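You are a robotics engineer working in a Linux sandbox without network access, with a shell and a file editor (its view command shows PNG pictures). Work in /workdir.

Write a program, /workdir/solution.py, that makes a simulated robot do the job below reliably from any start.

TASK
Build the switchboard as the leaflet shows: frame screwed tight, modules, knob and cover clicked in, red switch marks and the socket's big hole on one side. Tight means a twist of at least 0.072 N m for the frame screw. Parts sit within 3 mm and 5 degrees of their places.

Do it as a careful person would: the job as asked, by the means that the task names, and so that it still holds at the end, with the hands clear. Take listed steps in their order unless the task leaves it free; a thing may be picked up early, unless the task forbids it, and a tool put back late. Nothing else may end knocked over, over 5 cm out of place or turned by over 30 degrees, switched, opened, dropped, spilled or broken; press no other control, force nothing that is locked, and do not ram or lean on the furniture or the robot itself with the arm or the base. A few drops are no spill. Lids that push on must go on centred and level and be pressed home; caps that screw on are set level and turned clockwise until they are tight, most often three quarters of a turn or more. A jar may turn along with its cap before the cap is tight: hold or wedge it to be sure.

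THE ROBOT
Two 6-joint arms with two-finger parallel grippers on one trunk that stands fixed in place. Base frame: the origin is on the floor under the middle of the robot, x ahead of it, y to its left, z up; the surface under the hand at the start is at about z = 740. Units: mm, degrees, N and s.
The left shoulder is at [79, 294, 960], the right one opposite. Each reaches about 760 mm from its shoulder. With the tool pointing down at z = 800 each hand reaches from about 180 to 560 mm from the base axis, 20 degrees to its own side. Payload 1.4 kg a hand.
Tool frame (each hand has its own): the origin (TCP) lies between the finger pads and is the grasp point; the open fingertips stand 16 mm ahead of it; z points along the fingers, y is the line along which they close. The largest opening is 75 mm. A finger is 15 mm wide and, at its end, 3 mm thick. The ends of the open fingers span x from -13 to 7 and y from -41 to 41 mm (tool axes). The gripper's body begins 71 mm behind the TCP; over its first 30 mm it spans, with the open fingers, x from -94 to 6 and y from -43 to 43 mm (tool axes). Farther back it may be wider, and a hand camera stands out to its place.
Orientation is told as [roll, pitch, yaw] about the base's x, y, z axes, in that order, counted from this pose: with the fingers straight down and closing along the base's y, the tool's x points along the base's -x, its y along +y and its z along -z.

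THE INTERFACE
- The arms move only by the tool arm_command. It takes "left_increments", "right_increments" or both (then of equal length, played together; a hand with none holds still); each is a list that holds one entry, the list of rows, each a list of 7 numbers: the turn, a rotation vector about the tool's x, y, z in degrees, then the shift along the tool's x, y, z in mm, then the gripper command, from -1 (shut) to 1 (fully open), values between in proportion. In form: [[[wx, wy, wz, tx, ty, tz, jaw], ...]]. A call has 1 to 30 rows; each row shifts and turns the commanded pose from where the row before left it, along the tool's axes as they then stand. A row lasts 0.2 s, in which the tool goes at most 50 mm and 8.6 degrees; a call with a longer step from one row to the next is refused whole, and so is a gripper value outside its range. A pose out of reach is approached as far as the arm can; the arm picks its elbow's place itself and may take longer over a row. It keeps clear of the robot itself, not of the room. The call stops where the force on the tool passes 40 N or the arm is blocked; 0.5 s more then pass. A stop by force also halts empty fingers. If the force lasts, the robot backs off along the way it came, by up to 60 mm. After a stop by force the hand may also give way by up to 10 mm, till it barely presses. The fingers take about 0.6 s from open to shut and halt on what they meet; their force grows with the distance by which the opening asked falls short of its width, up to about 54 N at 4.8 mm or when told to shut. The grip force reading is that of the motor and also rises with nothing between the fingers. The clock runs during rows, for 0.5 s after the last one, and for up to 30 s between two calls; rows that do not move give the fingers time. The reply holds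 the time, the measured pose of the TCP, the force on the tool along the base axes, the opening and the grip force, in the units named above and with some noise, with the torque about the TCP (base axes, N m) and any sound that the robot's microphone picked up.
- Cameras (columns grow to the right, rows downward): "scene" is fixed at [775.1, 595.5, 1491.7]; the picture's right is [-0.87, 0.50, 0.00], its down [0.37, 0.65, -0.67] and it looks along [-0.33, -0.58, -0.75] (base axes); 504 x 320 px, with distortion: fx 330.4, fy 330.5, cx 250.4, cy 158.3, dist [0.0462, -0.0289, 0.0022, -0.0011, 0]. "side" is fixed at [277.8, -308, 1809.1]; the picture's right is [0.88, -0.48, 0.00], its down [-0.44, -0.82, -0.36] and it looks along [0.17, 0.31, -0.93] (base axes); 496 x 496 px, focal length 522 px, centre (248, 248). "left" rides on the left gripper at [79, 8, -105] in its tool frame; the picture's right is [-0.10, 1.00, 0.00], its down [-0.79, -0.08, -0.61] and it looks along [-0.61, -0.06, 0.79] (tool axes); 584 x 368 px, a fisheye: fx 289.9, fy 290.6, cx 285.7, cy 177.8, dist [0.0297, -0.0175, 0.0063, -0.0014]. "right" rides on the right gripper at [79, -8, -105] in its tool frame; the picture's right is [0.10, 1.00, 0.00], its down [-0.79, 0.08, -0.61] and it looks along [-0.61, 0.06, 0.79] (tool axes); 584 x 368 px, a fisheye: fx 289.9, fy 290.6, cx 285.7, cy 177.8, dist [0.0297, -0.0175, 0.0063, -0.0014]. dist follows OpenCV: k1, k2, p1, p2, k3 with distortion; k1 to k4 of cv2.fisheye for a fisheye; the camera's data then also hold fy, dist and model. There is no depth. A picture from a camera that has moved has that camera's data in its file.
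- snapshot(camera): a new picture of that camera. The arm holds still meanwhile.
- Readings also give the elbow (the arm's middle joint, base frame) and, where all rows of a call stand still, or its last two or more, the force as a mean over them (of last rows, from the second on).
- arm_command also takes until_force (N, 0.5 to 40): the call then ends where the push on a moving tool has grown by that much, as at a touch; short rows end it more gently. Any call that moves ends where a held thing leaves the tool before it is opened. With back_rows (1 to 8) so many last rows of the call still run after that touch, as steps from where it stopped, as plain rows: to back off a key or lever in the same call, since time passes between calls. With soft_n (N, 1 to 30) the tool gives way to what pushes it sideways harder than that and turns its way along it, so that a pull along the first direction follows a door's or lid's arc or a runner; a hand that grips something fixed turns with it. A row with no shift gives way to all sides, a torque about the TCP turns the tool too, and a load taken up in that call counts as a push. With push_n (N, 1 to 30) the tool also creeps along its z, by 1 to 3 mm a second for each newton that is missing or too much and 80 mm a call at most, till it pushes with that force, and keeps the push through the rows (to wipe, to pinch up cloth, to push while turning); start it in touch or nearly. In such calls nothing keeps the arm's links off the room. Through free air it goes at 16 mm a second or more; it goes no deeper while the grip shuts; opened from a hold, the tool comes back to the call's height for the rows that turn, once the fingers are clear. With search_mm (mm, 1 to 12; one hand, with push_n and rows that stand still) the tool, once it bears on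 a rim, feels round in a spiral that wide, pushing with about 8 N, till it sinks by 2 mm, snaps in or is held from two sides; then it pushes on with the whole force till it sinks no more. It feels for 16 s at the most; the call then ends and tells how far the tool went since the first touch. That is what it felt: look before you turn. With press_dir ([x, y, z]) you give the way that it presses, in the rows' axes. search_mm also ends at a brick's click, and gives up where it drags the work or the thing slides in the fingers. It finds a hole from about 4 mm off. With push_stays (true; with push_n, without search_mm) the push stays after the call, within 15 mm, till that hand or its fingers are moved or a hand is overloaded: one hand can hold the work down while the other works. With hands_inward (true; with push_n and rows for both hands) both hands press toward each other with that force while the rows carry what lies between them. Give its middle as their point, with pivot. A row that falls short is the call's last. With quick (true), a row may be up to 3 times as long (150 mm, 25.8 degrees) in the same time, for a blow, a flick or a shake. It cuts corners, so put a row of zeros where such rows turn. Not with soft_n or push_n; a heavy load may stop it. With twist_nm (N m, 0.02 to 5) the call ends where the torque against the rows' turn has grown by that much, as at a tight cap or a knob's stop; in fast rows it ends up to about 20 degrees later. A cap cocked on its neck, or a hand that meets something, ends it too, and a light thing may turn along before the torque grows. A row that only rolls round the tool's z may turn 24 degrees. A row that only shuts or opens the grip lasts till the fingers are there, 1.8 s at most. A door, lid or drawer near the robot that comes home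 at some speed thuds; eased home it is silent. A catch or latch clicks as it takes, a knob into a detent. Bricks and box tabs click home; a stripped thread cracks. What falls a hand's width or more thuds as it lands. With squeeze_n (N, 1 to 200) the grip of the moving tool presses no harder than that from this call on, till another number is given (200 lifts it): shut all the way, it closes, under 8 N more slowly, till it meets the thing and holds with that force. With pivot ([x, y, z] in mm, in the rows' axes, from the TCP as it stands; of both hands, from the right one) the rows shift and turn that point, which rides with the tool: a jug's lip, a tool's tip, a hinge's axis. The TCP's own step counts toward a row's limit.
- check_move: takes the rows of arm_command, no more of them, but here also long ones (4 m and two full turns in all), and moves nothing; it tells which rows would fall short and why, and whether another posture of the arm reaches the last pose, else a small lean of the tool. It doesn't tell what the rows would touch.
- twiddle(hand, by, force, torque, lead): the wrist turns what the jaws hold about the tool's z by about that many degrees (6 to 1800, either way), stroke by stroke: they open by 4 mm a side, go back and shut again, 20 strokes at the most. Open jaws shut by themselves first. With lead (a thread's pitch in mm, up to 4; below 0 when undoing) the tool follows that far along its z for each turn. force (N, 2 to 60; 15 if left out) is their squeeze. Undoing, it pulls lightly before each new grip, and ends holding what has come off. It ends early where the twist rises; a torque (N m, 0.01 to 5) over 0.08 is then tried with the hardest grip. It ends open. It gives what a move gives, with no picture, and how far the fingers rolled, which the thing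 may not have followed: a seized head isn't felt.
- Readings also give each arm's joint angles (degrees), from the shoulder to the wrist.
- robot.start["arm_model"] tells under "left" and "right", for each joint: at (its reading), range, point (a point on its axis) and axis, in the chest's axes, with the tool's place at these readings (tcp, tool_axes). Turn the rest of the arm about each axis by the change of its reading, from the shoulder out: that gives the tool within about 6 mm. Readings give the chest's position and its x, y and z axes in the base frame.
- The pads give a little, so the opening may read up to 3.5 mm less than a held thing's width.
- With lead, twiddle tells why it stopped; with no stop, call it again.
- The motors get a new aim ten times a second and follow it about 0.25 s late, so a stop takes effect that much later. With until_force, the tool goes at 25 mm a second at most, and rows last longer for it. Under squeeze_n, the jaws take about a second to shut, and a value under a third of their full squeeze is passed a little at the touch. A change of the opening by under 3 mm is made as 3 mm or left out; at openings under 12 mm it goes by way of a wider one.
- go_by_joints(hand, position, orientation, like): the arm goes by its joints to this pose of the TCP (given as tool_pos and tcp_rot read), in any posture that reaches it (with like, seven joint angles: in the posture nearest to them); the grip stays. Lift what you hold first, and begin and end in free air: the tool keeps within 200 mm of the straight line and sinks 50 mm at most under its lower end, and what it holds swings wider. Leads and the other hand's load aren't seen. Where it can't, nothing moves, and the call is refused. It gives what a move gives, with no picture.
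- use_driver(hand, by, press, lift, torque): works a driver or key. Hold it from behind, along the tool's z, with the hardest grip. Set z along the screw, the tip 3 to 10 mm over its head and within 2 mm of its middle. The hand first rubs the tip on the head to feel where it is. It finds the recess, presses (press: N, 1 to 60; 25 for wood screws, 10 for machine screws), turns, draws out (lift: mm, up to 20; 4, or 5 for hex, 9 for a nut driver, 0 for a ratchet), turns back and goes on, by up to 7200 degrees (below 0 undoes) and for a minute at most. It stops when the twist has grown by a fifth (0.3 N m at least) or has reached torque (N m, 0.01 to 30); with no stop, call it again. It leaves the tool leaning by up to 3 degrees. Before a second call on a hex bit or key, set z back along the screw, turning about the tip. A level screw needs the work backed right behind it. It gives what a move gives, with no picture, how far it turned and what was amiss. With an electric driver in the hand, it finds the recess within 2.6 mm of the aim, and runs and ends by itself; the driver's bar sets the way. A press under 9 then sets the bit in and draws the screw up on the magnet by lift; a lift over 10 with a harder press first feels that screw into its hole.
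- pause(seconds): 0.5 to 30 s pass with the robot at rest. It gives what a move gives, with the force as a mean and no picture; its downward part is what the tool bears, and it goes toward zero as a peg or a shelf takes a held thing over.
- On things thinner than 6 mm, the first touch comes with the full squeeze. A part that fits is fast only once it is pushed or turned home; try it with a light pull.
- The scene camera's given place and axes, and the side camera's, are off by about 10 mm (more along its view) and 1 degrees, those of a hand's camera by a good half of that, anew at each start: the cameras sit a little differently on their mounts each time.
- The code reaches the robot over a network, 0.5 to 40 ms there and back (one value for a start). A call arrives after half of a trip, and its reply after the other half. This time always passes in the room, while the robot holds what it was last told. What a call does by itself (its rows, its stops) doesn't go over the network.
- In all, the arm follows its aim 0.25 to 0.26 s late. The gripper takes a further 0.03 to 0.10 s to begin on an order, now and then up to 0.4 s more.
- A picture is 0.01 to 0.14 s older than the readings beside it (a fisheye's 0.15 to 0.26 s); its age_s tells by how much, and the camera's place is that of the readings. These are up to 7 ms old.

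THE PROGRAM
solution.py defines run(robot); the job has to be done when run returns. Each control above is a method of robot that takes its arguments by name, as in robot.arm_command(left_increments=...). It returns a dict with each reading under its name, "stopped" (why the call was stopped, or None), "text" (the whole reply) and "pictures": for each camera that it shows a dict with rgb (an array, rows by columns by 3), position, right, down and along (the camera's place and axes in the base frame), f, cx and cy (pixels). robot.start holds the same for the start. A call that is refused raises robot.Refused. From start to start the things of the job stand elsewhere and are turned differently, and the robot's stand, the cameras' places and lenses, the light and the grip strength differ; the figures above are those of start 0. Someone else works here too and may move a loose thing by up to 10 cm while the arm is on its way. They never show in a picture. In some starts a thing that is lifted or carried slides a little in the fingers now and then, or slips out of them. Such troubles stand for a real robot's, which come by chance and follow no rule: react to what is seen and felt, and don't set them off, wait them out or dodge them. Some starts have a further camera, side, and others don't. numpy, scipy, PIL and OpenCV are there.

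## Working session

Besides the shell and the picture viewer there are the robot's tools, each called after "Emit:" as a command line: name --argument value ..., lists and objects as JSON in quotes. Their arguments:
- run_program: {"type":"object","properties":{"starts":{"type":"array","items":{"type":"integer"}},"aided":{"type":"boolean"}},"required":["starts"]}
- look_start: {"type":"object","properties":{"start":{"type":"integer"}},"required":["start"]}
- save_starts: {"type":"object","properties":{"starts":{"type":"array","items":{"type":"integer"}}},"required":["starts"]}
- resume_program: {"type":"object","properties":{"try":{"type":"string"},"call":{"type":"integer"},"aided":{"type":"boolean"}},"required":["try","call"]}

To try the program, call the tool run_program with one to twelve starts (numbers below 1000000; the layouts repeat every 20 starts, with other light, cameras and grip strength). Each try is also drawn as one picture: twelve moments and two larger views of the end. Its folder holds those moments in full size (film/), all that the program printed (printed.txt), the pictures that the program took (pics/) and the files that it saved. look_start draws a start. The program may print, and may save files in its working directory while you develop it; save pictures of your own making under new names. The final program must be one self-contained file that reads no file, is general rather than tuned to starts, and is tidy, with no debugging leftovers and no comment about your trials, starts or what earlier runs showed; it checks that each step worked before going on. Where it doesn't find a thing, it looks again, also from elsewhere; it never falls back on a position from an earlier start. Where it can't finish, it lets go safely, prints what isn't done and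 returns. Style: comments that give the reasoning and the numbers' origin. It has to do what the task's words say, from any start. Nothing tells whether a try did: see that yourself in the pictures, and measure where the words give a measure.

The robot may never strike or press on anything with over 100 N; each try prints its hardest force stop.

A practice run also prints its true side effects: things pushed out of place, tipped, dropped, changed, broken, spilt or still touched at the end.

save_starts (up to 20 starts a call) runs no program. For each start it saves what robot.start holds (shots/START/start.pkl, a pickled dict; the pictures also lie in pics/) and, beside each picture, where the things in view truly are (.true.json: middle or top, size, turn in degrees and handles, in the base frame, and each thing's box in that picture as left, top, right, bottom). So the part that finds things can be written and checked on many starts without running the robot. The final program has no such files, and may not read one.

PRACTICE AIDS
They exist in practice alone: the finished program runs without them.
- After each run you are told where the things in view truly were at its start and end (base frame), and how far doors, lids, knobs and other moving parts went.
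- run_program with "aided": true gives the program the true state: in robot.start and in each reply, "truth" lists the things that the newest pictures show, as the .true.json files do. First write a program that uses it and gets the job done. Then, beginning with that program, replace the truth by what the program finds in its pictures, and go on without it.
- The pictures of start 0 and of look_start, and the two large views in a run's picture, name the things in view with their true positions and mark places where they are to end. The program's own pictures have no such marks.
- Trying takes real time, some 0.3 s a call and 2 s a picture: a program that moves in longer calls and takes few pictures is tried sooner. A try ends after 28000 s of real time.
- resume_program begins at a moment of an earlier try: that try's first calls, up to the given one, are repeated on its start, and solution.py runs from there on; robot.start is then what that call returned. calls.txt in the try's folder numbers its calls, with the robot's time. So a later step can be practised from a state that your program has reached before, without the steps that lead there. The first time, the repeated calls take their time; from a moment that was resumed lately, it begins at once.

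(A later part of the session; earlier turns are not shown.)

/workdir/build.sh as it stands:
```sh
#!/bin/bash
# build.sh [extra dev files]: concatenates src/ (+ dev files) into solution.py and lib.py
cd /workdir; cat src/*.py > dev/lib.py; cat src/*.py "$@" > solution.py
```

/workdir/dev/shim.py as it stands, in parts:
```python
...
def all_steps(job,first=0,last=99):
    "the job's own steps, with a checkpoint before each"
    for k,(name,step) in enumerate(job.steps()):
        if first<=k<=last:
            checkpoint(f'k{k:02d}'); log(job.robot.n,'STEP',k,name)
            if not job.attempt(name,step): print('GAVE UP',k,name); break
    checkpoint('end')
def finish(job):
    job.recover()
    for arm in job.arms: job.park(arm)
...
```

View /workdir/dev/m.png

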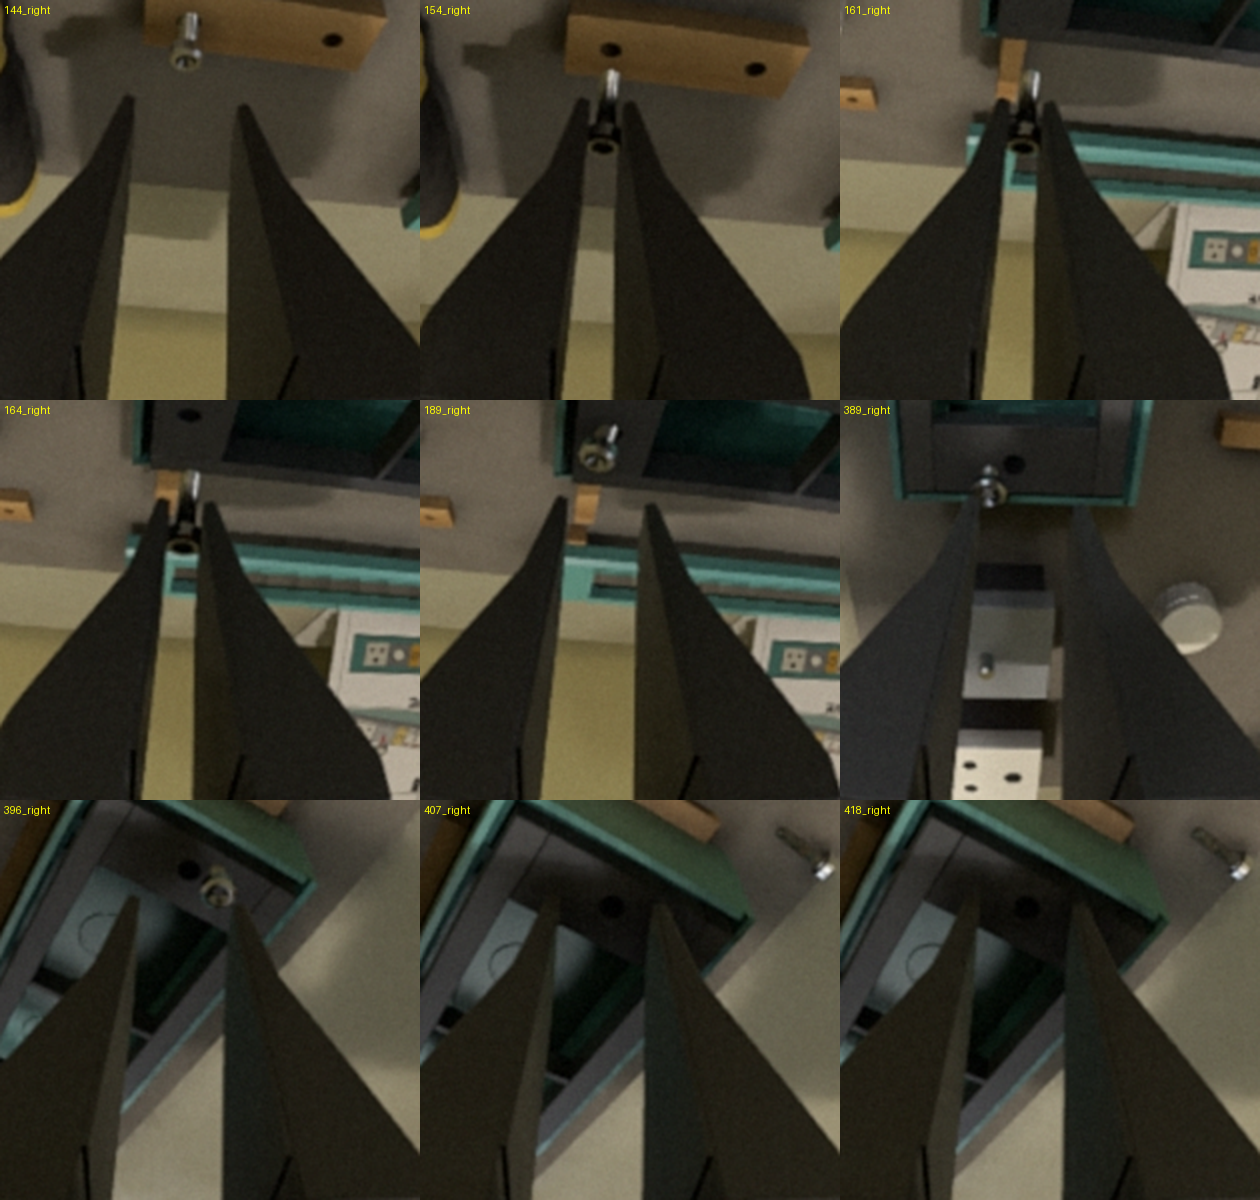

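```bash
cd /workdir && cat b.sh dev/x.py dev/sm.sh dev/lg.sh; ls dev; wc -l dev/shim.py; cat dev/shim.py
```

```text
#!/bin/bash
# dev build + dry run
cd /workdir; ./build.sh dev/shim.py dev/x.py; OMP_NUM_THREADS=1 python3 dev/fake.py 0

RESUME=None
def screws(job,label):
    tr=job.robot.truth; tr=tr.get('things',tr) if isinstance(tr,dict) else tr or []
    return [(round(t['centre'][1]),t['yaw'],t['foot_top_z'][0]) for t in tr if t['name']=='frame screw']
def steps(job):
    all_steps(job,0,3)
    _sweep=Arm.sweep; seen=[]
    _la=Job.look_again
    def la(self,arm):
        p=_la(self,arm); s=[x for x in screws(self,'') if (x[0]>0)==(arm.name=='left')]
        seen.append(f'{s[0][1]:.0f}' if s else '?'); return p
    Job.look_again=la
    for k in 4,5:
        del seen[:]; _print('before',screws(job,''))
        all_steps(job,k,k); _print('step',k,' '.join(seen))
    all_steps(job,6,6); _print('after fuse',screws(job,''))
    finish(job)
#!/bin/bash
# sm.sh RUN... : step times, troubles, sounds
for r in "$@"; do d=/workdir/runs/$r; echo "== $r"; grep CHECKPOINT $d/log.txt | awk '{if(NR>1) printf "%s:%d ", p, $5-t; p=substr($2,2); t=$5}'; echo
grep -E "PRINT" $d/log.txt | cut -c1-150; grep TEXT $d/log.txt | grep -vE "heard: snap$|torque grew" | cut -c1-160 | head -8
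grep -E "moved screw" $d/log.txt | grep "z \[774" | sed -E 's/.*true \[([^]]*)\] yaw ([-0-9.]+).*/\1 \2/' | awk '{a[($2+0>0)]=$4} END{print "  screw yaws L/R:", a[1], a[0]}'
awk '/^[0-9]/{n=$1} /held/{s=$0; sub(/.*dgrip \[/,"",s); sub(/\].*/,"",s); split(s,v," "); m=0; for(i=1;i<=6;i++) if(v[i]*v[i]>m) m=v[i]*v[i]; if(m>4||$3<0.45) printf "  %s %s q%s [%s]\n", n,$2,$3,s}' $d/log.txt | tr -s ' ' | head -8
done
#!/bin/bash
# lg.sh RUN from to [cols]: compact log
awk -v a=$2 -v b=$3 '{ if ($1 ~ /^[0-9]+$/) n=$1; if (n>=a && n<=b) print }' /workdir/runs/$1/log.txt | grep -vE "TEXT stops so far: [0-9]+(, the hardest at [0-9]+ N)?$|CHECKPOINT" | sed -E 's/\] [a-z]{3}:[0-9].*/]/; s/ +/ /g; s/\[ /[/g; s/ \]/]/g; s/ Tz [-0-9.]+//; s/ tip//; s/\{.squeeze_n.: 200\}//; s/ g [0-9.]+//; s/(miss \[[^]]*\])\[[^]]*\]/\1/; s/nudge<nudge<//; s/<attempt.*//; s/([a-z_]+<[a-z_]+)<[a-z_]+$/\1/; s/\.( |\])/\1/g; s/ yaw / y/; s/ tilt / t/; s/\.0([], ])/\1/g' | cut -c1-${4:-170}
a4.py
a5.py
audit.py
base.py
base2.py
c1.py
cams.pkl
cv1.py
cv2_.py
d1.py
d2.py
dims.pkl
e1.py
ed.py
f1.py
f2.py
f3.py
f4.py
fake.py
fingers.pkl
fit.py
held.py
k1.py
k2.py
kin.py
leaf.py
lg.sh
lib.py
loc.pkl
m.png
m1.py
m2.py
mont.py
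parts.py
pk.py
probe.py
q1.py
s1.py
s2.py
s3.py
s3d.py
s4.py
shim.py
show.py
sm.sh
strokes.py
t1.py
t2.py
t3.py
t4.py
t5.py
t6.py
tl.py
v.py
vis.py
viz.py
w1.py
w2.py
x.py
z1.py
z2.py
z3.py
z4.py
z5.py
z6.py
z7.py
zoom.py
90 dev/shim.py

# ---- dev shim: logging, overlays, checkpoints -------------------------------------------
import os, pickle, sys, io, time, traceback
np.set_printoptions(precision=1, suppress=True, linewidth=220)
LOG = open('log.txt', 'w'); os.makedirs('dbg', exist_ok=True)
def log(*a): print(*a, file=LOG, flush=True)
class Spy:
    def __init__(s, robot): s.r=robot; s.start=robot.start; s.Refused=robot.Refused; s.n=0; s.truth=None; s.t=0
    def __getattr__(s, name):
        f=getattr(s.r,name)
        def g(**kw):
            s.n+=1; r=f(**kw); s.last=r; s.t=r.get('time_s',s.t)
            if r.get('truth'): s.truth=r['truth']
            if name not in ('arm_command','snapshot'): log(s.n,name,kw,'->',' | '.join(l for l in r['text'].split('\n') if not l.startswith(('left','right','chest'))))
            elif name=='snapshot':
                if 'heard' in r['text']: log(s.n,'   TEXT(snapshot)',[l for l in r['text'].split('\n') if 'heard' in l])
            else:
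                ex=[l for l in r['text'].split('\n') if l and not l.startswith(('left','right','chest','time_s','truth','stops so far')) ]
                if ex: log(s.n,'   TEXT',' | '.join(ex)[:400])
            return r
        return g
def true_of(spy,thing):
    tr=spy.truth; tr=tr.get('things',tr) if isinstance(tr,dict) else tr or []
    c=[t for t in tr if thing.kind in t['name'].split() and not(thing.kind=='dimmer' and 'knob' in t['name']) and not (thing.kind=='frame' and 'screw' in t['name'])]
    if c:
        P=rel(JOB.scene,thing.pose)@pose((0,0,thing.shape.most[2]/2))
        t=min(c,key=lambda t:norm(np.array(t['centre'])-P[:3,3])); return f"true {t['centre']} yaw {t['yaw']} tilt {t['tilt']} z {t['foot_top_z']}"
    return ''
def rel(scene,T):
    "pose in the true world's frame, by way of the case"
    c=scene.of_kind('case'); T=(upright(470,-75,748)@inverse(c[0].pose) if c else np.eye(4))@T
    return T
def show(T): return f'{T[:3,3]}{angles(T[:3,:3])}'
_send,_nudge,_look=Arm.send,Arm.nudge,Scene.look
def send(self,aims,**o):
    sent=aims[-1]
    try: return _send(self,aims,**o)
    finally:
        r=self.reply; T=rel(JOB.scene,self.pose); miss=''
        if getattr(self,'_goal',None) is not None:
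            G=self._goal; P=self.pose; miss=f'miss {P[:3,3]-G[:3,3]}{angles(P[:3,:3]@G[:3,:3].T)}'; self._goal=None
        log(self.robot.n,self.name[0],len(aims),f'tip {apply(T,FINGER_TIP)} lag {sent[:3,3]-self.reading[:3,3]} F {np.array(r[self.name+"_force"])} Tz {r[self.name+"_wrist_torque"][2]} w {self.width} g {r[self.name+"_finger_force"]}',miss,o or '',sys._getframe(1).f_code.co_name+'<'+sys._getframe(2).f_code.co_name+'<'+sys._getframe(3).f_code.co_name)
def nudge(self,goal,*a,**o): self._goal=goal; return _nudge(self,goal,*a,**o)
def look(self,arm,picture=None):
    b=arm.pose; old={t:t.pose for t in self.things}; g=arm.held.grip if arm.held else None
    P=_look(self,arm,picture); n=arm.robot.n
    log(n,'LOOK',arm.name,between(b,arm.pose),' '.join(f'{t.kind[:3]}:{t.quality:.1f}' for t in self.things if t.quality>0))
    for t in self.things:
        if t is arm.held: log('     held',t.kind,'%.2f'%t.quality,'dgrip',between(g,t.grip),show(rel(self,t.pose)),true_of(arm.robot,t))
        elif t.grip is None and (norm(between(old[t],t.pose)[:5])>0.8 or (JOB.built and t is JOB.built[-1] and t.quality>0 and t.kind!="frame")): log('     moved',t.kind,'%.2f'%t.quality,between(old[t],t.pose),show(rel(self,t.pose)),true_of(arm.robot,t))
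    keep={k:v for k,v in P.__dict__.items() if k not in('image','soft','rgb')}
    keep['jpg']=cv2.imencode('.png',P.rgb)[1]
    pickle.dump((keep,[(t.kind,t.pose) for t in self.things]),open(f'dbg/{n:04d}.pkl','wb'))
    return P
Arm.send,Arm.nudge,Scene.look=send,nudge,look
class _P(pickle.Pickler):
    def persistent_id(s,o):
        if isinstance(o,Spy): return ('spy',0)
        if isinstance(o,Shape): return ('shape',[k for k,v in SHAPES.items() if v is o][0])
        if isinstance(o,type) and o.__name__ in ('Job','Arm','Scene','Thing','Chain','Picture') : return ('class',o.__name__)
def checkpoint(name):
    for a in JOB.arms: a.reply={k:v for k,v in a.reply.items() if k not in('pictures','truth')}
    _P(open(f'{name}.ck','wb')).dump((JOB,JOB.robot.n)); log('CHECKPOINT',name,JOB.robot.n,'t',JOB.robot.t)
def restore(spy,path):
    class U(pickle.Unpickler):
        def persistent_load(s,p): return spy if p[0]=='spy' else SHAPES[p[1]] if p[0]=='shape' else globals()[p[1]]
    job,spy.n=U(open(path,'rb')).load(); return job
_print=print
def print(*a,**k):
    if 'file' not in k:
        log(JOB.robot.n,'PRINT',*a); _print(JOB.robot.n,*a,**k)
        if sys.exc_info()[0] not in (None,Trouble): log(traceback.format_exc())
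    else: _print(*a,**k)
def all_steps(job,first=0,last=99):
    "the job's own steps, with a checkpoint before each"
    for k,(name,step) in enumerate(job.steps()):
        if first<=k<=last:
            checkpoint(f'k{k:02d}'); log(job.robot.n,'STEP',k,name)
            if not job.attempt(name,step): print('GAVE UP',k,name); break
    checkpoint('end')
def finish(job):
    job.recover()
    for arm in job.arms: job.park(arm)
def run(robot):
    global JOB
    spy=Spy(robot); t0=time.time()
    JOB=restore(spy,'/workdir/runs/'+RESUME) if RESUME else Job(spy)
    try: steps(JOB)
    except Exception: s=traceback.format_exc(); log(s); print(s[-500:])
    print('real %.0f s'%(time.time()-t0))
```

```bash
cd /workdir && sed -n 868,1234p solution.py
```

```text
# ----------------------------------------------------------------------------
# What is known of the scene
# ----------------------------------------------------------------------------

# The table is at about 740 and the board is 8 mm thick.  An error here is harmless: it is
# taken up by the arms' feet, as all poses are measured against the things on the board.
BOARD_TOP = 748.0
AREA = (250, 800, -600, 600)  # x and y range in which the arms could get at anything
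# For each kind: its material, the height of its broad top face, the height of the foot over
# the board, and the turns and the shifts along y after which most of its edges still fit.
Looks = namedtuple('Looks', 'material top foot turns shifts', defaults=(0, (0,), (0,)))
LOOKS = {
    'case': Looks('teal', 39),
    'cover': Looks('teal', 9, 10, (0,), (0, -28, 28)),
    'frame': Looks('dark', FRAME_HEIGHT, 10, (0, 180), (0, -25, 25)),
    'bell': Looks('yellow', CAP_TOP),
    'indicator': Looks('red', CAP_TOP),
    'socket': Looks('white', CAP_TOP, 0, (0, 90, 180, 270)),
    'switch': Looks('white', CAP_TOP, 0, (0, 180)),
    'dimmer': Looks('grey', CAP_TOP, 0, (0, 90)),
    'knob': Looks('white', 14.3),
    'block': Looks('wood', 7.4),
    'fuse': Looks('dark', CAP_TOP),
}
STANDING = spread(4, 4, 0.2, 0.2, 0.2, 4)  # a thing just found, flat on the board
SLID = spread(0.5, 0.2, 4, 0.7, 7, 0.5)    # a thing that has slid down or swung in the pads
# The share of a thing's edges that a picture shows.  Chance gives about 0.2, a thing of a
# like shape up to 0.55.
SEEN, SURELY_SEEN = 0.45, 0.65
LIKE = 0.5  # the least correlation with its expected colours


class Thing:
    """A shape at a place."""

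    def __init__(self, kind, where):
        self.kind, self.shape, self.pose = kind, SHAPES[kind], where
        self.quality = 0.0  # of its fit in the last picture
        self.grip = self.grip_covariance = None  # while held: its pose in the tool frame
        self.home = where   # where it was picked up

    def about_pads(self, covariance):
        """The covariance of its pose for one that holds at the fingertips."""
        lever = carried(pose(apply(inverse(self.grip), FINGER_TIP)), np.eye(4))
        return lever @ covariance @ lever.T

    def hit(self, eye, rays):
        return self.shape.hit(apply(inverse(self.pose), eye), rays @ self.pose[:3, :3])

    def covers(self, points, margin=0.0):
        """Which points lie over or under the thing."""
        flat = apply(inverse(self.pose), points)[..., :2]
        return (np.abs(flat) < self.shape.most[:2] + margin).all(-1)


def log_colour(rgb):
    """Opponent colours of the logarithm: their differences stay the same in a shadow."""
    return np.log(np.asarray(rgb, np.float32) + 12) @ OPPONENTS.T


def likeness(pictures, thing, scene):
    """The correlation between the pictures and the colours expected on and round the thing."""
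    corners = np.array(list(product(*zip(thing.shape.least - 3, thing.shape.most + 3))))
    sums = np.zeros(3)
    for picture in pictures:
        box = picture.project(apply(thing.pose, corners))
        low, high = np.clip([box.min(0), box.max(0)], 0, picture.size)
        gap = max(1.0, np.sqrt(np.prod(high - low) / 5000))
        pixels = np.stack(np.meshgrid(*map(np.arange, low, high, (gap, gap))), -1).reshape(-1, 2)
        pixels = pixels[picture.shows(pixels)]
        rays = picture.rays(pixels)
        distance, material, face = picture.cast(rays, scene)
        own = thing.hit(picture.pose[:3, 3], rays)[0]
        use = np.isinf(distance) | (own <= distance)
        if (use & np.isfinite(own)).sum() >= 20:
            expected = log_colour(shaded(material[use], face[use]))
            seen = log_colour(sample(picture.rgb, pixels[use]))
            expected, seen = expected - expected.mean(0), seen - seen.mean(0)
            sums += gap ** 2 * np.sum([expected * seen, expected ** 2, seen ** 2], (1, 2))
    return float(sums[0] / np.sqrt(sums[1] * sums[2] + 1e-9))


class Plan:
    """A picture laid out as a map at any height, to search it for outlines."""

    CELL = 2.0

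    def __init__(self, picture):
        self.picture, self.maps = picture, {}
        x, y = np.meshgrid(np.arange(*AREA[:2], self.CELL), np.arange(*AREA[2:], self.CELL),
                           indexing='ij')
        self.grid = np.stack([x, y, 0 * x], -1)
        width, height = picture.size
        coarse = np.stack(np.meshgrid(np.arange(0, width, 4.0), np.arange(0, height, 4.0)), -1)
        hand = np.isfinite(picture.hand_distance(picture.rays(coarse.reshape(-1, 2))))
        self.hand = hand.reshape(coarse.shape[:2]).astype(np.float32)
        self.colour = log_colour(cv2.GaussianBlur(picture.rgb, (0, 0), 0.7))

    def at(self, z):
        """The map at that height; what the picture does not show is NaN."""
        if z not in self.maps:
            pixels = self.picture.project(self.grid + [0, 0, z])
            colour = sample(self.colour, pixels).astype(np.float32)
            hidden = sample(self.hand, pixels / 4)[..., 0] > 0.2
            colour[hidden | ~self.picture.shows(pixels)] = np.nan
            self.maps[z] = colour
        return self.maps[z]

    def candidates(self, kind, others, count):
        """Merit and pose of places where the colour steps all round as from board to thing."""
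        looks, half = LOOKS[kind], SHAPES[kind].most[:2]
        foot = BOARD_TOP + looks.foot
        top, ground = self.at(foot + looks.top), self.at(foot)
        step = log_colour(COLOURS[looks.material]) - log_colour(COLOURS['board'])
        if len(SHAPES[kind].low):
            t = np.linspace(-0.8, 0.8, 5)[:, None]
            normals = np.repeat([(1, 0), (-1, 0), (0, 1), (0, -1)], len(t), 0)
            rim = (normals + np.tile(t, (4, 1)) * np.abs(normals[:, ::-1])) * half
            yaws = np.arange(-90, 90, min(10, np.degrees(4 / half.max())))
        else:
            t = np.linspace(0, 2 * np.pi, 20, endpoint=False)
            normals = np.c_[np.cos(t), np.sin(t)]
            rim, yaws = normals * half, [0]

        # Until the camera is known, the map's scale may be off by some percent.
        depth = np.maximum(4, 0.07 * np.abs((rim * normals).sum(1)))[:, None]

        def agreement(seen):
            """How well steps of colour match the expected one, up to 1."""
            along = seen @ step / norm(step) ** 2
            across = np.linalg.norm(seen - along[..., None] * step, axis=-1) / norm(step)
            tolerance = 0.35 + 0.5 * np.abs(along)
            return np.clip(2 * along, -0.5, 1) * np.exp(-(across / tolerance) ** 2)

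        def merit(cells, yaw):
            """The mean agreement round the outline; a hidden stretch counts a little."""
            rotation = turn((0, 0, yaw))[:2, :2]
            inner, outer = (
                np.rint((rim + side * depth * normals) @ rotation.T / self.CELL).astype(int)
                for side in SIDES)
            last = np.array(top.shape[:2]) - 1
            inner, outer = (tuple(np.clip(cells[:, None] + offsets, 0, last).T)
                            for offsets in (inner, outer))
            # Toward the camera the thing's side shows, and the board begins at its foot.
            toward = self.picture.pose[:2, 3] - self.grid[inner][..., :2]
            facing = (toward * (normals @ rotation.T)[:, None]).sum(-1) > 0
            good = agreement(top[inner] - np.where(facing[..., None], ground[outer], top[outer]))
            return np.where(np.isnan(good), 0.3, good).mean(0)

        # Only places that have more of the thing's colour than their surroundings are tried.
        size = half.min() / self.CELL
        shown = cv2.blur(np.isfinite(top[..., 0]).astype(np.float32), (61, 61))
        around = cv2.blur(np.nan_to_num(top), (61, 61)) / (shown[..., None] + 1e-6)
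        tint = np.nan_to_num(np.maximum(agreement(top - around), 0))
        tint = cv2.GaussianBlur(tint, (0, 0), size if half.max() > 100 else size / 2)
        for other in others:
            tint[other.covers(self.grid + [0, 0, foot], 4)] = 0
        stride = 2 if half.max() > 100 else 1
        tint = tint[::stride, ::stride]
        cells = stride * np.argwhere(tint > max(0.1, np.sort(tint, None)[-5000]))
        scores = np.array([merit(cells, yaw) for yaw in yaws]).reshape(len(yaws), -1)
        best, found = scores.max(0), []
        while len(found) < count and len(best) and best.max() > 0.35:
            k = best.argmax()
            near = np.linalg.norm(cells - cells[k], axis=1) * self.CELL < 1.5 * half.min()
            x, y, _ = self.grid[tuple(cells[near & (best > best[k] - 0.04)].T)].mean(0)
            found.append((best[k], upright(x, y, foot, yaws[scores[:, k].argmax()])))
            best[near] = 0
        return found


def fit_alone(pictures, thing, scene, covariance, prior=None):
    """Fit one thing with the cameras taken as known.  Returns its new covariance."""
    prior = thing.pose if prior is None else prior
    for reach, sigmas in ((5, (2.5, 1.8, 1.3)), (3, (1.0, 0.8, 0.7))):
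        outlines = [Outline(picture, thing, scene).search(reach) for picture in pictures]
        posterior = fine_fit(outlines, [thing], [prior], covariance, sigmas)
    matched = np.concatenate([outline.matched() for outline in outlines])
    thing.quality = float(matched.mean()) if len(matched) >= 12 else 0.0
    return posterior


class Scene:
    """The things' poses and the arms' errors, as one Kalman filter fed by the hand cameras."""

    def __init__(self, arms):
        self.arms, self.things = arms, []
        self.slots, self.covariance = {}, np.zeros((0, 0))
        self.last_seen = {}  # for each kind, where one went missing
        for arm in arms:
            self.enter(arm, spread(*ERROR_SIGMAS))

    def enter(self, owner, covariance):
        """Start the bookkeeping on an arm or a thing, or start it afresh."""
        if owner not in self.slots:
            self.slots[owner] = len(self.covariance) + np.arange(len(covariance))
            self.covariance = np.pad(self.covariance, (0, len(covariance)))
        slot = self.slots[owner]
        self.covariance[slot] = self.covariance[:, slot] = 0
        self.covariance[np.ix_(slot, slot)] = covariance

    def put(self, thing, covariance):
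        if thing not in self.things:
            self.things.append(thing)
        self.enter(thing, covariance)
        return thing

    def forget(self, thing):
        self.things.remove(thing)
        self.last_seen[thing.kind] = thing.pose

    def loosen(self, things, covariance):
        """Allow that these things have moved together, along the first one's axes."""
        gains = np.vstack([carried(things[0].pose, thing.pose) for thing in things])
        slot = np.concatenate([self.slots[t] for t in things])
        self.covariance[np.ix_(slot, slot)] += gains @ covariance @ gains.T

    def of_kind(self, kind):
        return [thing for thing in self.things if thing.kind == kind]

    def carry_along(self, arm, tool):
        if arm.held is not None:
            arm.held.pose = tool @ arm.held.grip

    def look(self, arm, picture=None):
        """Take a picture and correct the arm's error and the poses of all that it shows."""
        picture = picture or arm.picture()
        local, keep = self.slots[arm][LOCAL], arm.nearness(arm.reading)
        arm.error[LOCAL] *= keep
        arm.looked_at = arm.reading
        self.covariance[local] *= keep
        self.covariance[:, local] *= keep
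        self.covariance[np.ix_(local, local)] += (1.05 - keep ** 2) * spread(*LOCAL_SIGMAS)
        for each in self.arms:
            self.carry_along(each, each.pose)
        camera_gains = arm.camera_gains()
        priors = {picture: arm.pose @ arm.mount, **{thing: thing.pose for thing in self.things}}

        def link(things):
            """The matrix that takes the filter's state to the camera's and these things' steps."""
            matrix = np.zeros((6 + 6 * len(things), len(self.covariance)))
            matrix[:6, self.slots[arm]] = camera_gains
            for k, thing in enumerate(things, 1):
                matrix[6 * k:6 * k + 6, self.slots[thing]] = np.eye(6)
            covariance = matrix @ self.covariance @ matrix.T
            covariance[:6, :6] += spread(0.4, 0.4, 0.4, 0.15, 0.15, 0.15)  # the arm trembles
            return matrix, covariance

        def outlines(things, gap=2.5):
            self.carry_along(arm, picture.pose @ inverse(arm.mount))
            found = [Outline(picture, thing, self.things, gap) for thing in things]
            return [outline for outline in found if len(outline.points) >= 30 / gap]

        def blur(found, mover, covariance):
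            """By how many pixels the edges may be off."""
            gains = np.vstack([outline.gains_of(mover) for outline in found])
            return np.sqrt(np.mean((gains @ covariance * gains).sum(1)))

        # What is off by more than two pixels or so is fitted roughly: the camera, then the things.
        for thing in self.things:
            thing.quality = 0.0
        found = outlines([thing for thing in self.things if thing.grip is None], 5)
        if found:
            covariance = link([])[1]
            for scale in (1.0, 0.4, 0.15):
                if blur(found, picture, covariance * scale) > 1.8:
                    rough_fit(found, picture, covariance * scale)
                    found = outlines([outline.thing for outline in found], 5)
        for outline in found:
            covariance = link([outline.thing])[1][6:, 6:]
            if blur([outline], outline.thing, covariance) > 2.5:
                rough_fit([outline], outline.thing, covariance, 900)
        # Then all together, ever more narrowly; a thing that does not fit drops out.
        for reach, sigmas, least in ((6, (3, 2, 1.5, 1), 0.3), (3, (1, 0.8, 0.7), SEEN),
                                     (0, (0.7,), 0)):
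            if reach:
                found = [outline.search(reach) for outline in outlines([o.thing for o in found])]
            movers = [picture] + [outline.thing for outline in found]
            matrix, prior = link(movers[1:])
            posterior = fine_fit(found, movers, [priors[m] for m in movers], prior, sigmas)
            for outline in found:
                outline.thing.quality = float(outline.matched().mean())
            found = [outline for outline in found if outline.thing.quality >= least]

        # The fit stands for a measurement; pass it on to all that is correlated with it.
        gain = self.covariance @ matrix.T @ np.linalg.inv(prior)
        change = gain @ np.concatenate([between(priors[m], m.pose) for m in movers])
        self.covariance -= gain @ (prior - posterior) @ gain.T
        self.covariance = (self.covariance + self.covariance.T) / 2
        for each in self.arms:
            each.error += change[self.slots[each]]
        for thing in self.things:
            thing.pose = moved(priors[thing], change[self.slots[thing]])

        tool = picture.pose @ inverse(arm.mount)
        self.carry_along(arm, tool)
        if arm.held is not None:
            self.fit_held(picture, arm.held, tool)
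            self.carry_along(arm, arm.pose)
        return picture

    def fit_held(self, picture, held, tool):
        """See how a thing sits in the fingers.  One camera tells its depth poorly, so it is
        taken to have slid only if it no longer fits, and that fits clearly better."""
        prior = held.pose
        covariance = fit_alone([picture], held, self.things, held.grip_covariance)
        # The knob's glossy top mirrors the hand, which leaves too little outline to tell by.
        if held.quality < SEEN + 0.1 and held.kind != 'knob':
            fits = [(held.quality + 0.15, held.quality, held.pose, covariance)]
            wide = held.grip_covariance + held.about_pads(SLID)
            for rough in False, True:
                held.pose = prior
                if rough:
                    rough_fit([Outline(picture, held, self.things)], held, wide)
                covariance = fit_alone([picture], held, self.things, wide, prior)
                fits.append((held.quality, held.quality, held.pose, covariance))
            _, held.quality, held.pose, covariance = max(fits, key=lambda fit: fit[0])
        if held.quality >= SEEN:
            held.grip, held.grip_covariance = inverse(tool) @ held.pose, covariance

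    def spot(self, pictures, wanted, rough=False):
        """Things in the pictures that are not yet in the scene, up to a count for each kind."""
        plans, found = [Plan(picture) for picture in pictures], []
        for kind, count in wanted.items():
            # The cover shows fewer of its bevelled edges, but nothing else is like it.
            strictness = 0.78 if kind == 'cover' else 1
            covariance = STANDING + spread(0, 0, 0.2 * LOOKS[kind].foot, 0, 0, 0)
            if rough:  # the camera's own error shows as a raised or tilted thing
                covariance = spread(10, 10, 15, 3, 3, 3)
            guesses = [guess for plan in plans
                       for guess in plan.candidates(kind, self.things, count + 2)]
            tried = []
            for _, guess in sorted(guesses, key=lambda entry: -entry[0]):
                if len(tried) == count + 2 or any(norm((guess - t)[:3, 3]) < 12 for t in tried):
                    continue
                tried.append(guess)
                for yaw, shift in product(LOOKS[kind].turns, LOOKS[kind].shifts):
                    thing = Thing(kind, moved(guess, (0, shift, 0, 0, 0, yaw)))
                    scene = self.things + [thing]
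                    outlines = [Outline(picture, thing, scene, 4) for picture in pictures]
                    if rough_fit(outlines, thing, covariance, 1500) > 0.1:
                        fit_alone(pictures, thing, scene, covariance)
                    if thing.quality >= strictness * SURELY_SEEN:
                        like = likeness(pictures, thing, scene)
                        found += [(thing.quality + like, thing)] * (like >= strictness * LIKE)
        spotted = []
        for _, thing in sorted(found, key=lambda entry: -entry[0]):
            if (sum(other.kind == thing.kind for other in spotted) < wanted[thing.kind]
                    and not any(other.covers(thing.pose[:3, 3]) or thing.covers(other.pose[:3, 3])
                                for other in spotted)):
                spotted.append(thing)
        return spotted

    def missing(self, wanted):
        counts = {kind: count - len(self.of_kind(kind)) for kind, count in wanted.items()}
        return {kind: count for kind, count in counts.items() if count > 0}

    def search(self, pictures, wanted):
        """Add those of the wanted things, a count for each kind, that the pictures show."""
        for thing in self.spot(pictures, self.missing(wanted)) if self.missing(wanted) else ():
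            self.put(thing, spread(3, 3, 0.2 + 0.15 * LOOKS[thing.kind].foot, 0.2, 0.2, 2))

    def search_case(self, arm, picture):
        """The case comes first, as the cameras are located by it.  It lies between rails."""
        for case in self.spot([picture], {'case': 1}, rough=True):
            flat = upright(*case.pose[:2, 3], BOARD_TOP, yaw_of(case.pose))
            picture.pose, case.pose = flat @ inverse(case.pose) @ picture.pose, flat
```

```bash
cd /workdir && cat > dev/x.py <<'E'

RESUME=None
def steps(job):
    all_steps(job,0,3)
    finish(job)
E
./b.sh | tail -3
```

```text
163 real 3 s
fake ok
```

Emit:
run_program --starts '[203]' --aided true

```text
start 203: the program ran to its end; ended at 273 s after 201 calls; force stops 0; side effects: none; picture: runs/054_start203/film.png
truly, at the start (base frame, mm): module frame middle [575.0, -75.0, 763.0], turned -90.0 degrees; frame screw middle [625.0, -305.0, 759.0], turned -90.0 degrees; frame screw middle [625.0, -345.0, 759.0], turned -90.0 degrees; fuse module middle [460.0, 145.0, 765.0], turned -90.0 degrees; indicator module middle [460.0, 265.0, 765.0], turned -90.0 degrees; switch module middle [550.0, 145.0, 765.0], turned -90.0 degrees; switch module middle [550.0, 205.0, 765.0], turned -90.0 degrees; switch module middle [550.0, 265.0, 765.0], turned -90.0 degrees; switch module middle [640.0, 205.0, 765.0], turned -90.0 degrees; bell module middle [460.0, 205.0, 765.0], turned -90.0 degrees; dimmer module middle [460.0, -310.0, 768.0], turned -90.0 degrees; socket module middle [460.0, -395.0, 763.0], turned -90.0 degrees; dimmer knob middle [545.0, -310.0, 756.0], turned -90.0 degrees; cover plate middle [680.0, -75.0, 763.0], turned -90.0 degrees; switchboard case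 middle [470.0, -75.0, 768.0], turned -90.0 degrees; yellow t-shirt middle [549.0, 492.0, 772.0], its own corners (two of the hem, then the upper outer ends) [[545.0, 571.0, 741.0], [553.0, 499.0, 741.0], [451.0, 443.0, 741.0], [626.0, 547.0, 741.0]], the middle of its top edge [526.0, 408.0, 745.0], 20% lying open
truly, at the end (base frame, mm): module frame middle [469.0, -74.0, 787.0], turned -90.0 degrees; frame screw middle [469.0, 73.0, 790.0], turned -91.0 degrees; fuse module middle [460.0, 145.0, 765.0], turned -90.0 degrees; indicator module middle [460.0, 265.0, 765.0], turned -90.0 degrees; switch module middle [550.0, 145.0, 765.0], turned -90.0 degrees; switch module middle [550.0, 205.0, 765.0], turned -90.0 degrees; switch module middle [550.0, 265.0, 765.0], turned -90.0 degrees; switch module middle [640.0, 205.0, 765.0], turned -90.0 degrees; bell module middle [460.0, 205.0, 765.0], turned -90.0 degrees; dimmer module middle [460.0, -310.0, 768.0], turned -90.0 degrees; socket module middle [460.0, -395.0, 763.0], turned -90.0 degrees; dimmer knob middle [545.0, -310.0, 756.0], turned -90.0 degrees; cover plate middle [680.0, -75.0, 763.0], turned -90.0 degrees; yellow t-shirt middle [549.0, 492.0, 772.0], its own corners (two of the hem, then the upper outer ends) [[545.0, 571.0, 741.0], [553.0, 499.0, 741.0], [451.0, 443.0, 741.0], [626.0, 547.0, 741.0]], the middle of its top edge [526.0, 408.0, 745.0], 20% lying open; switchboard case middle [469.0, -75.0, 768.0], turned -90.0 degrees; cross screwdriver middle [620.0, -410.0, 763.0], turned -180.0 degrees
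201 real 552 s
```

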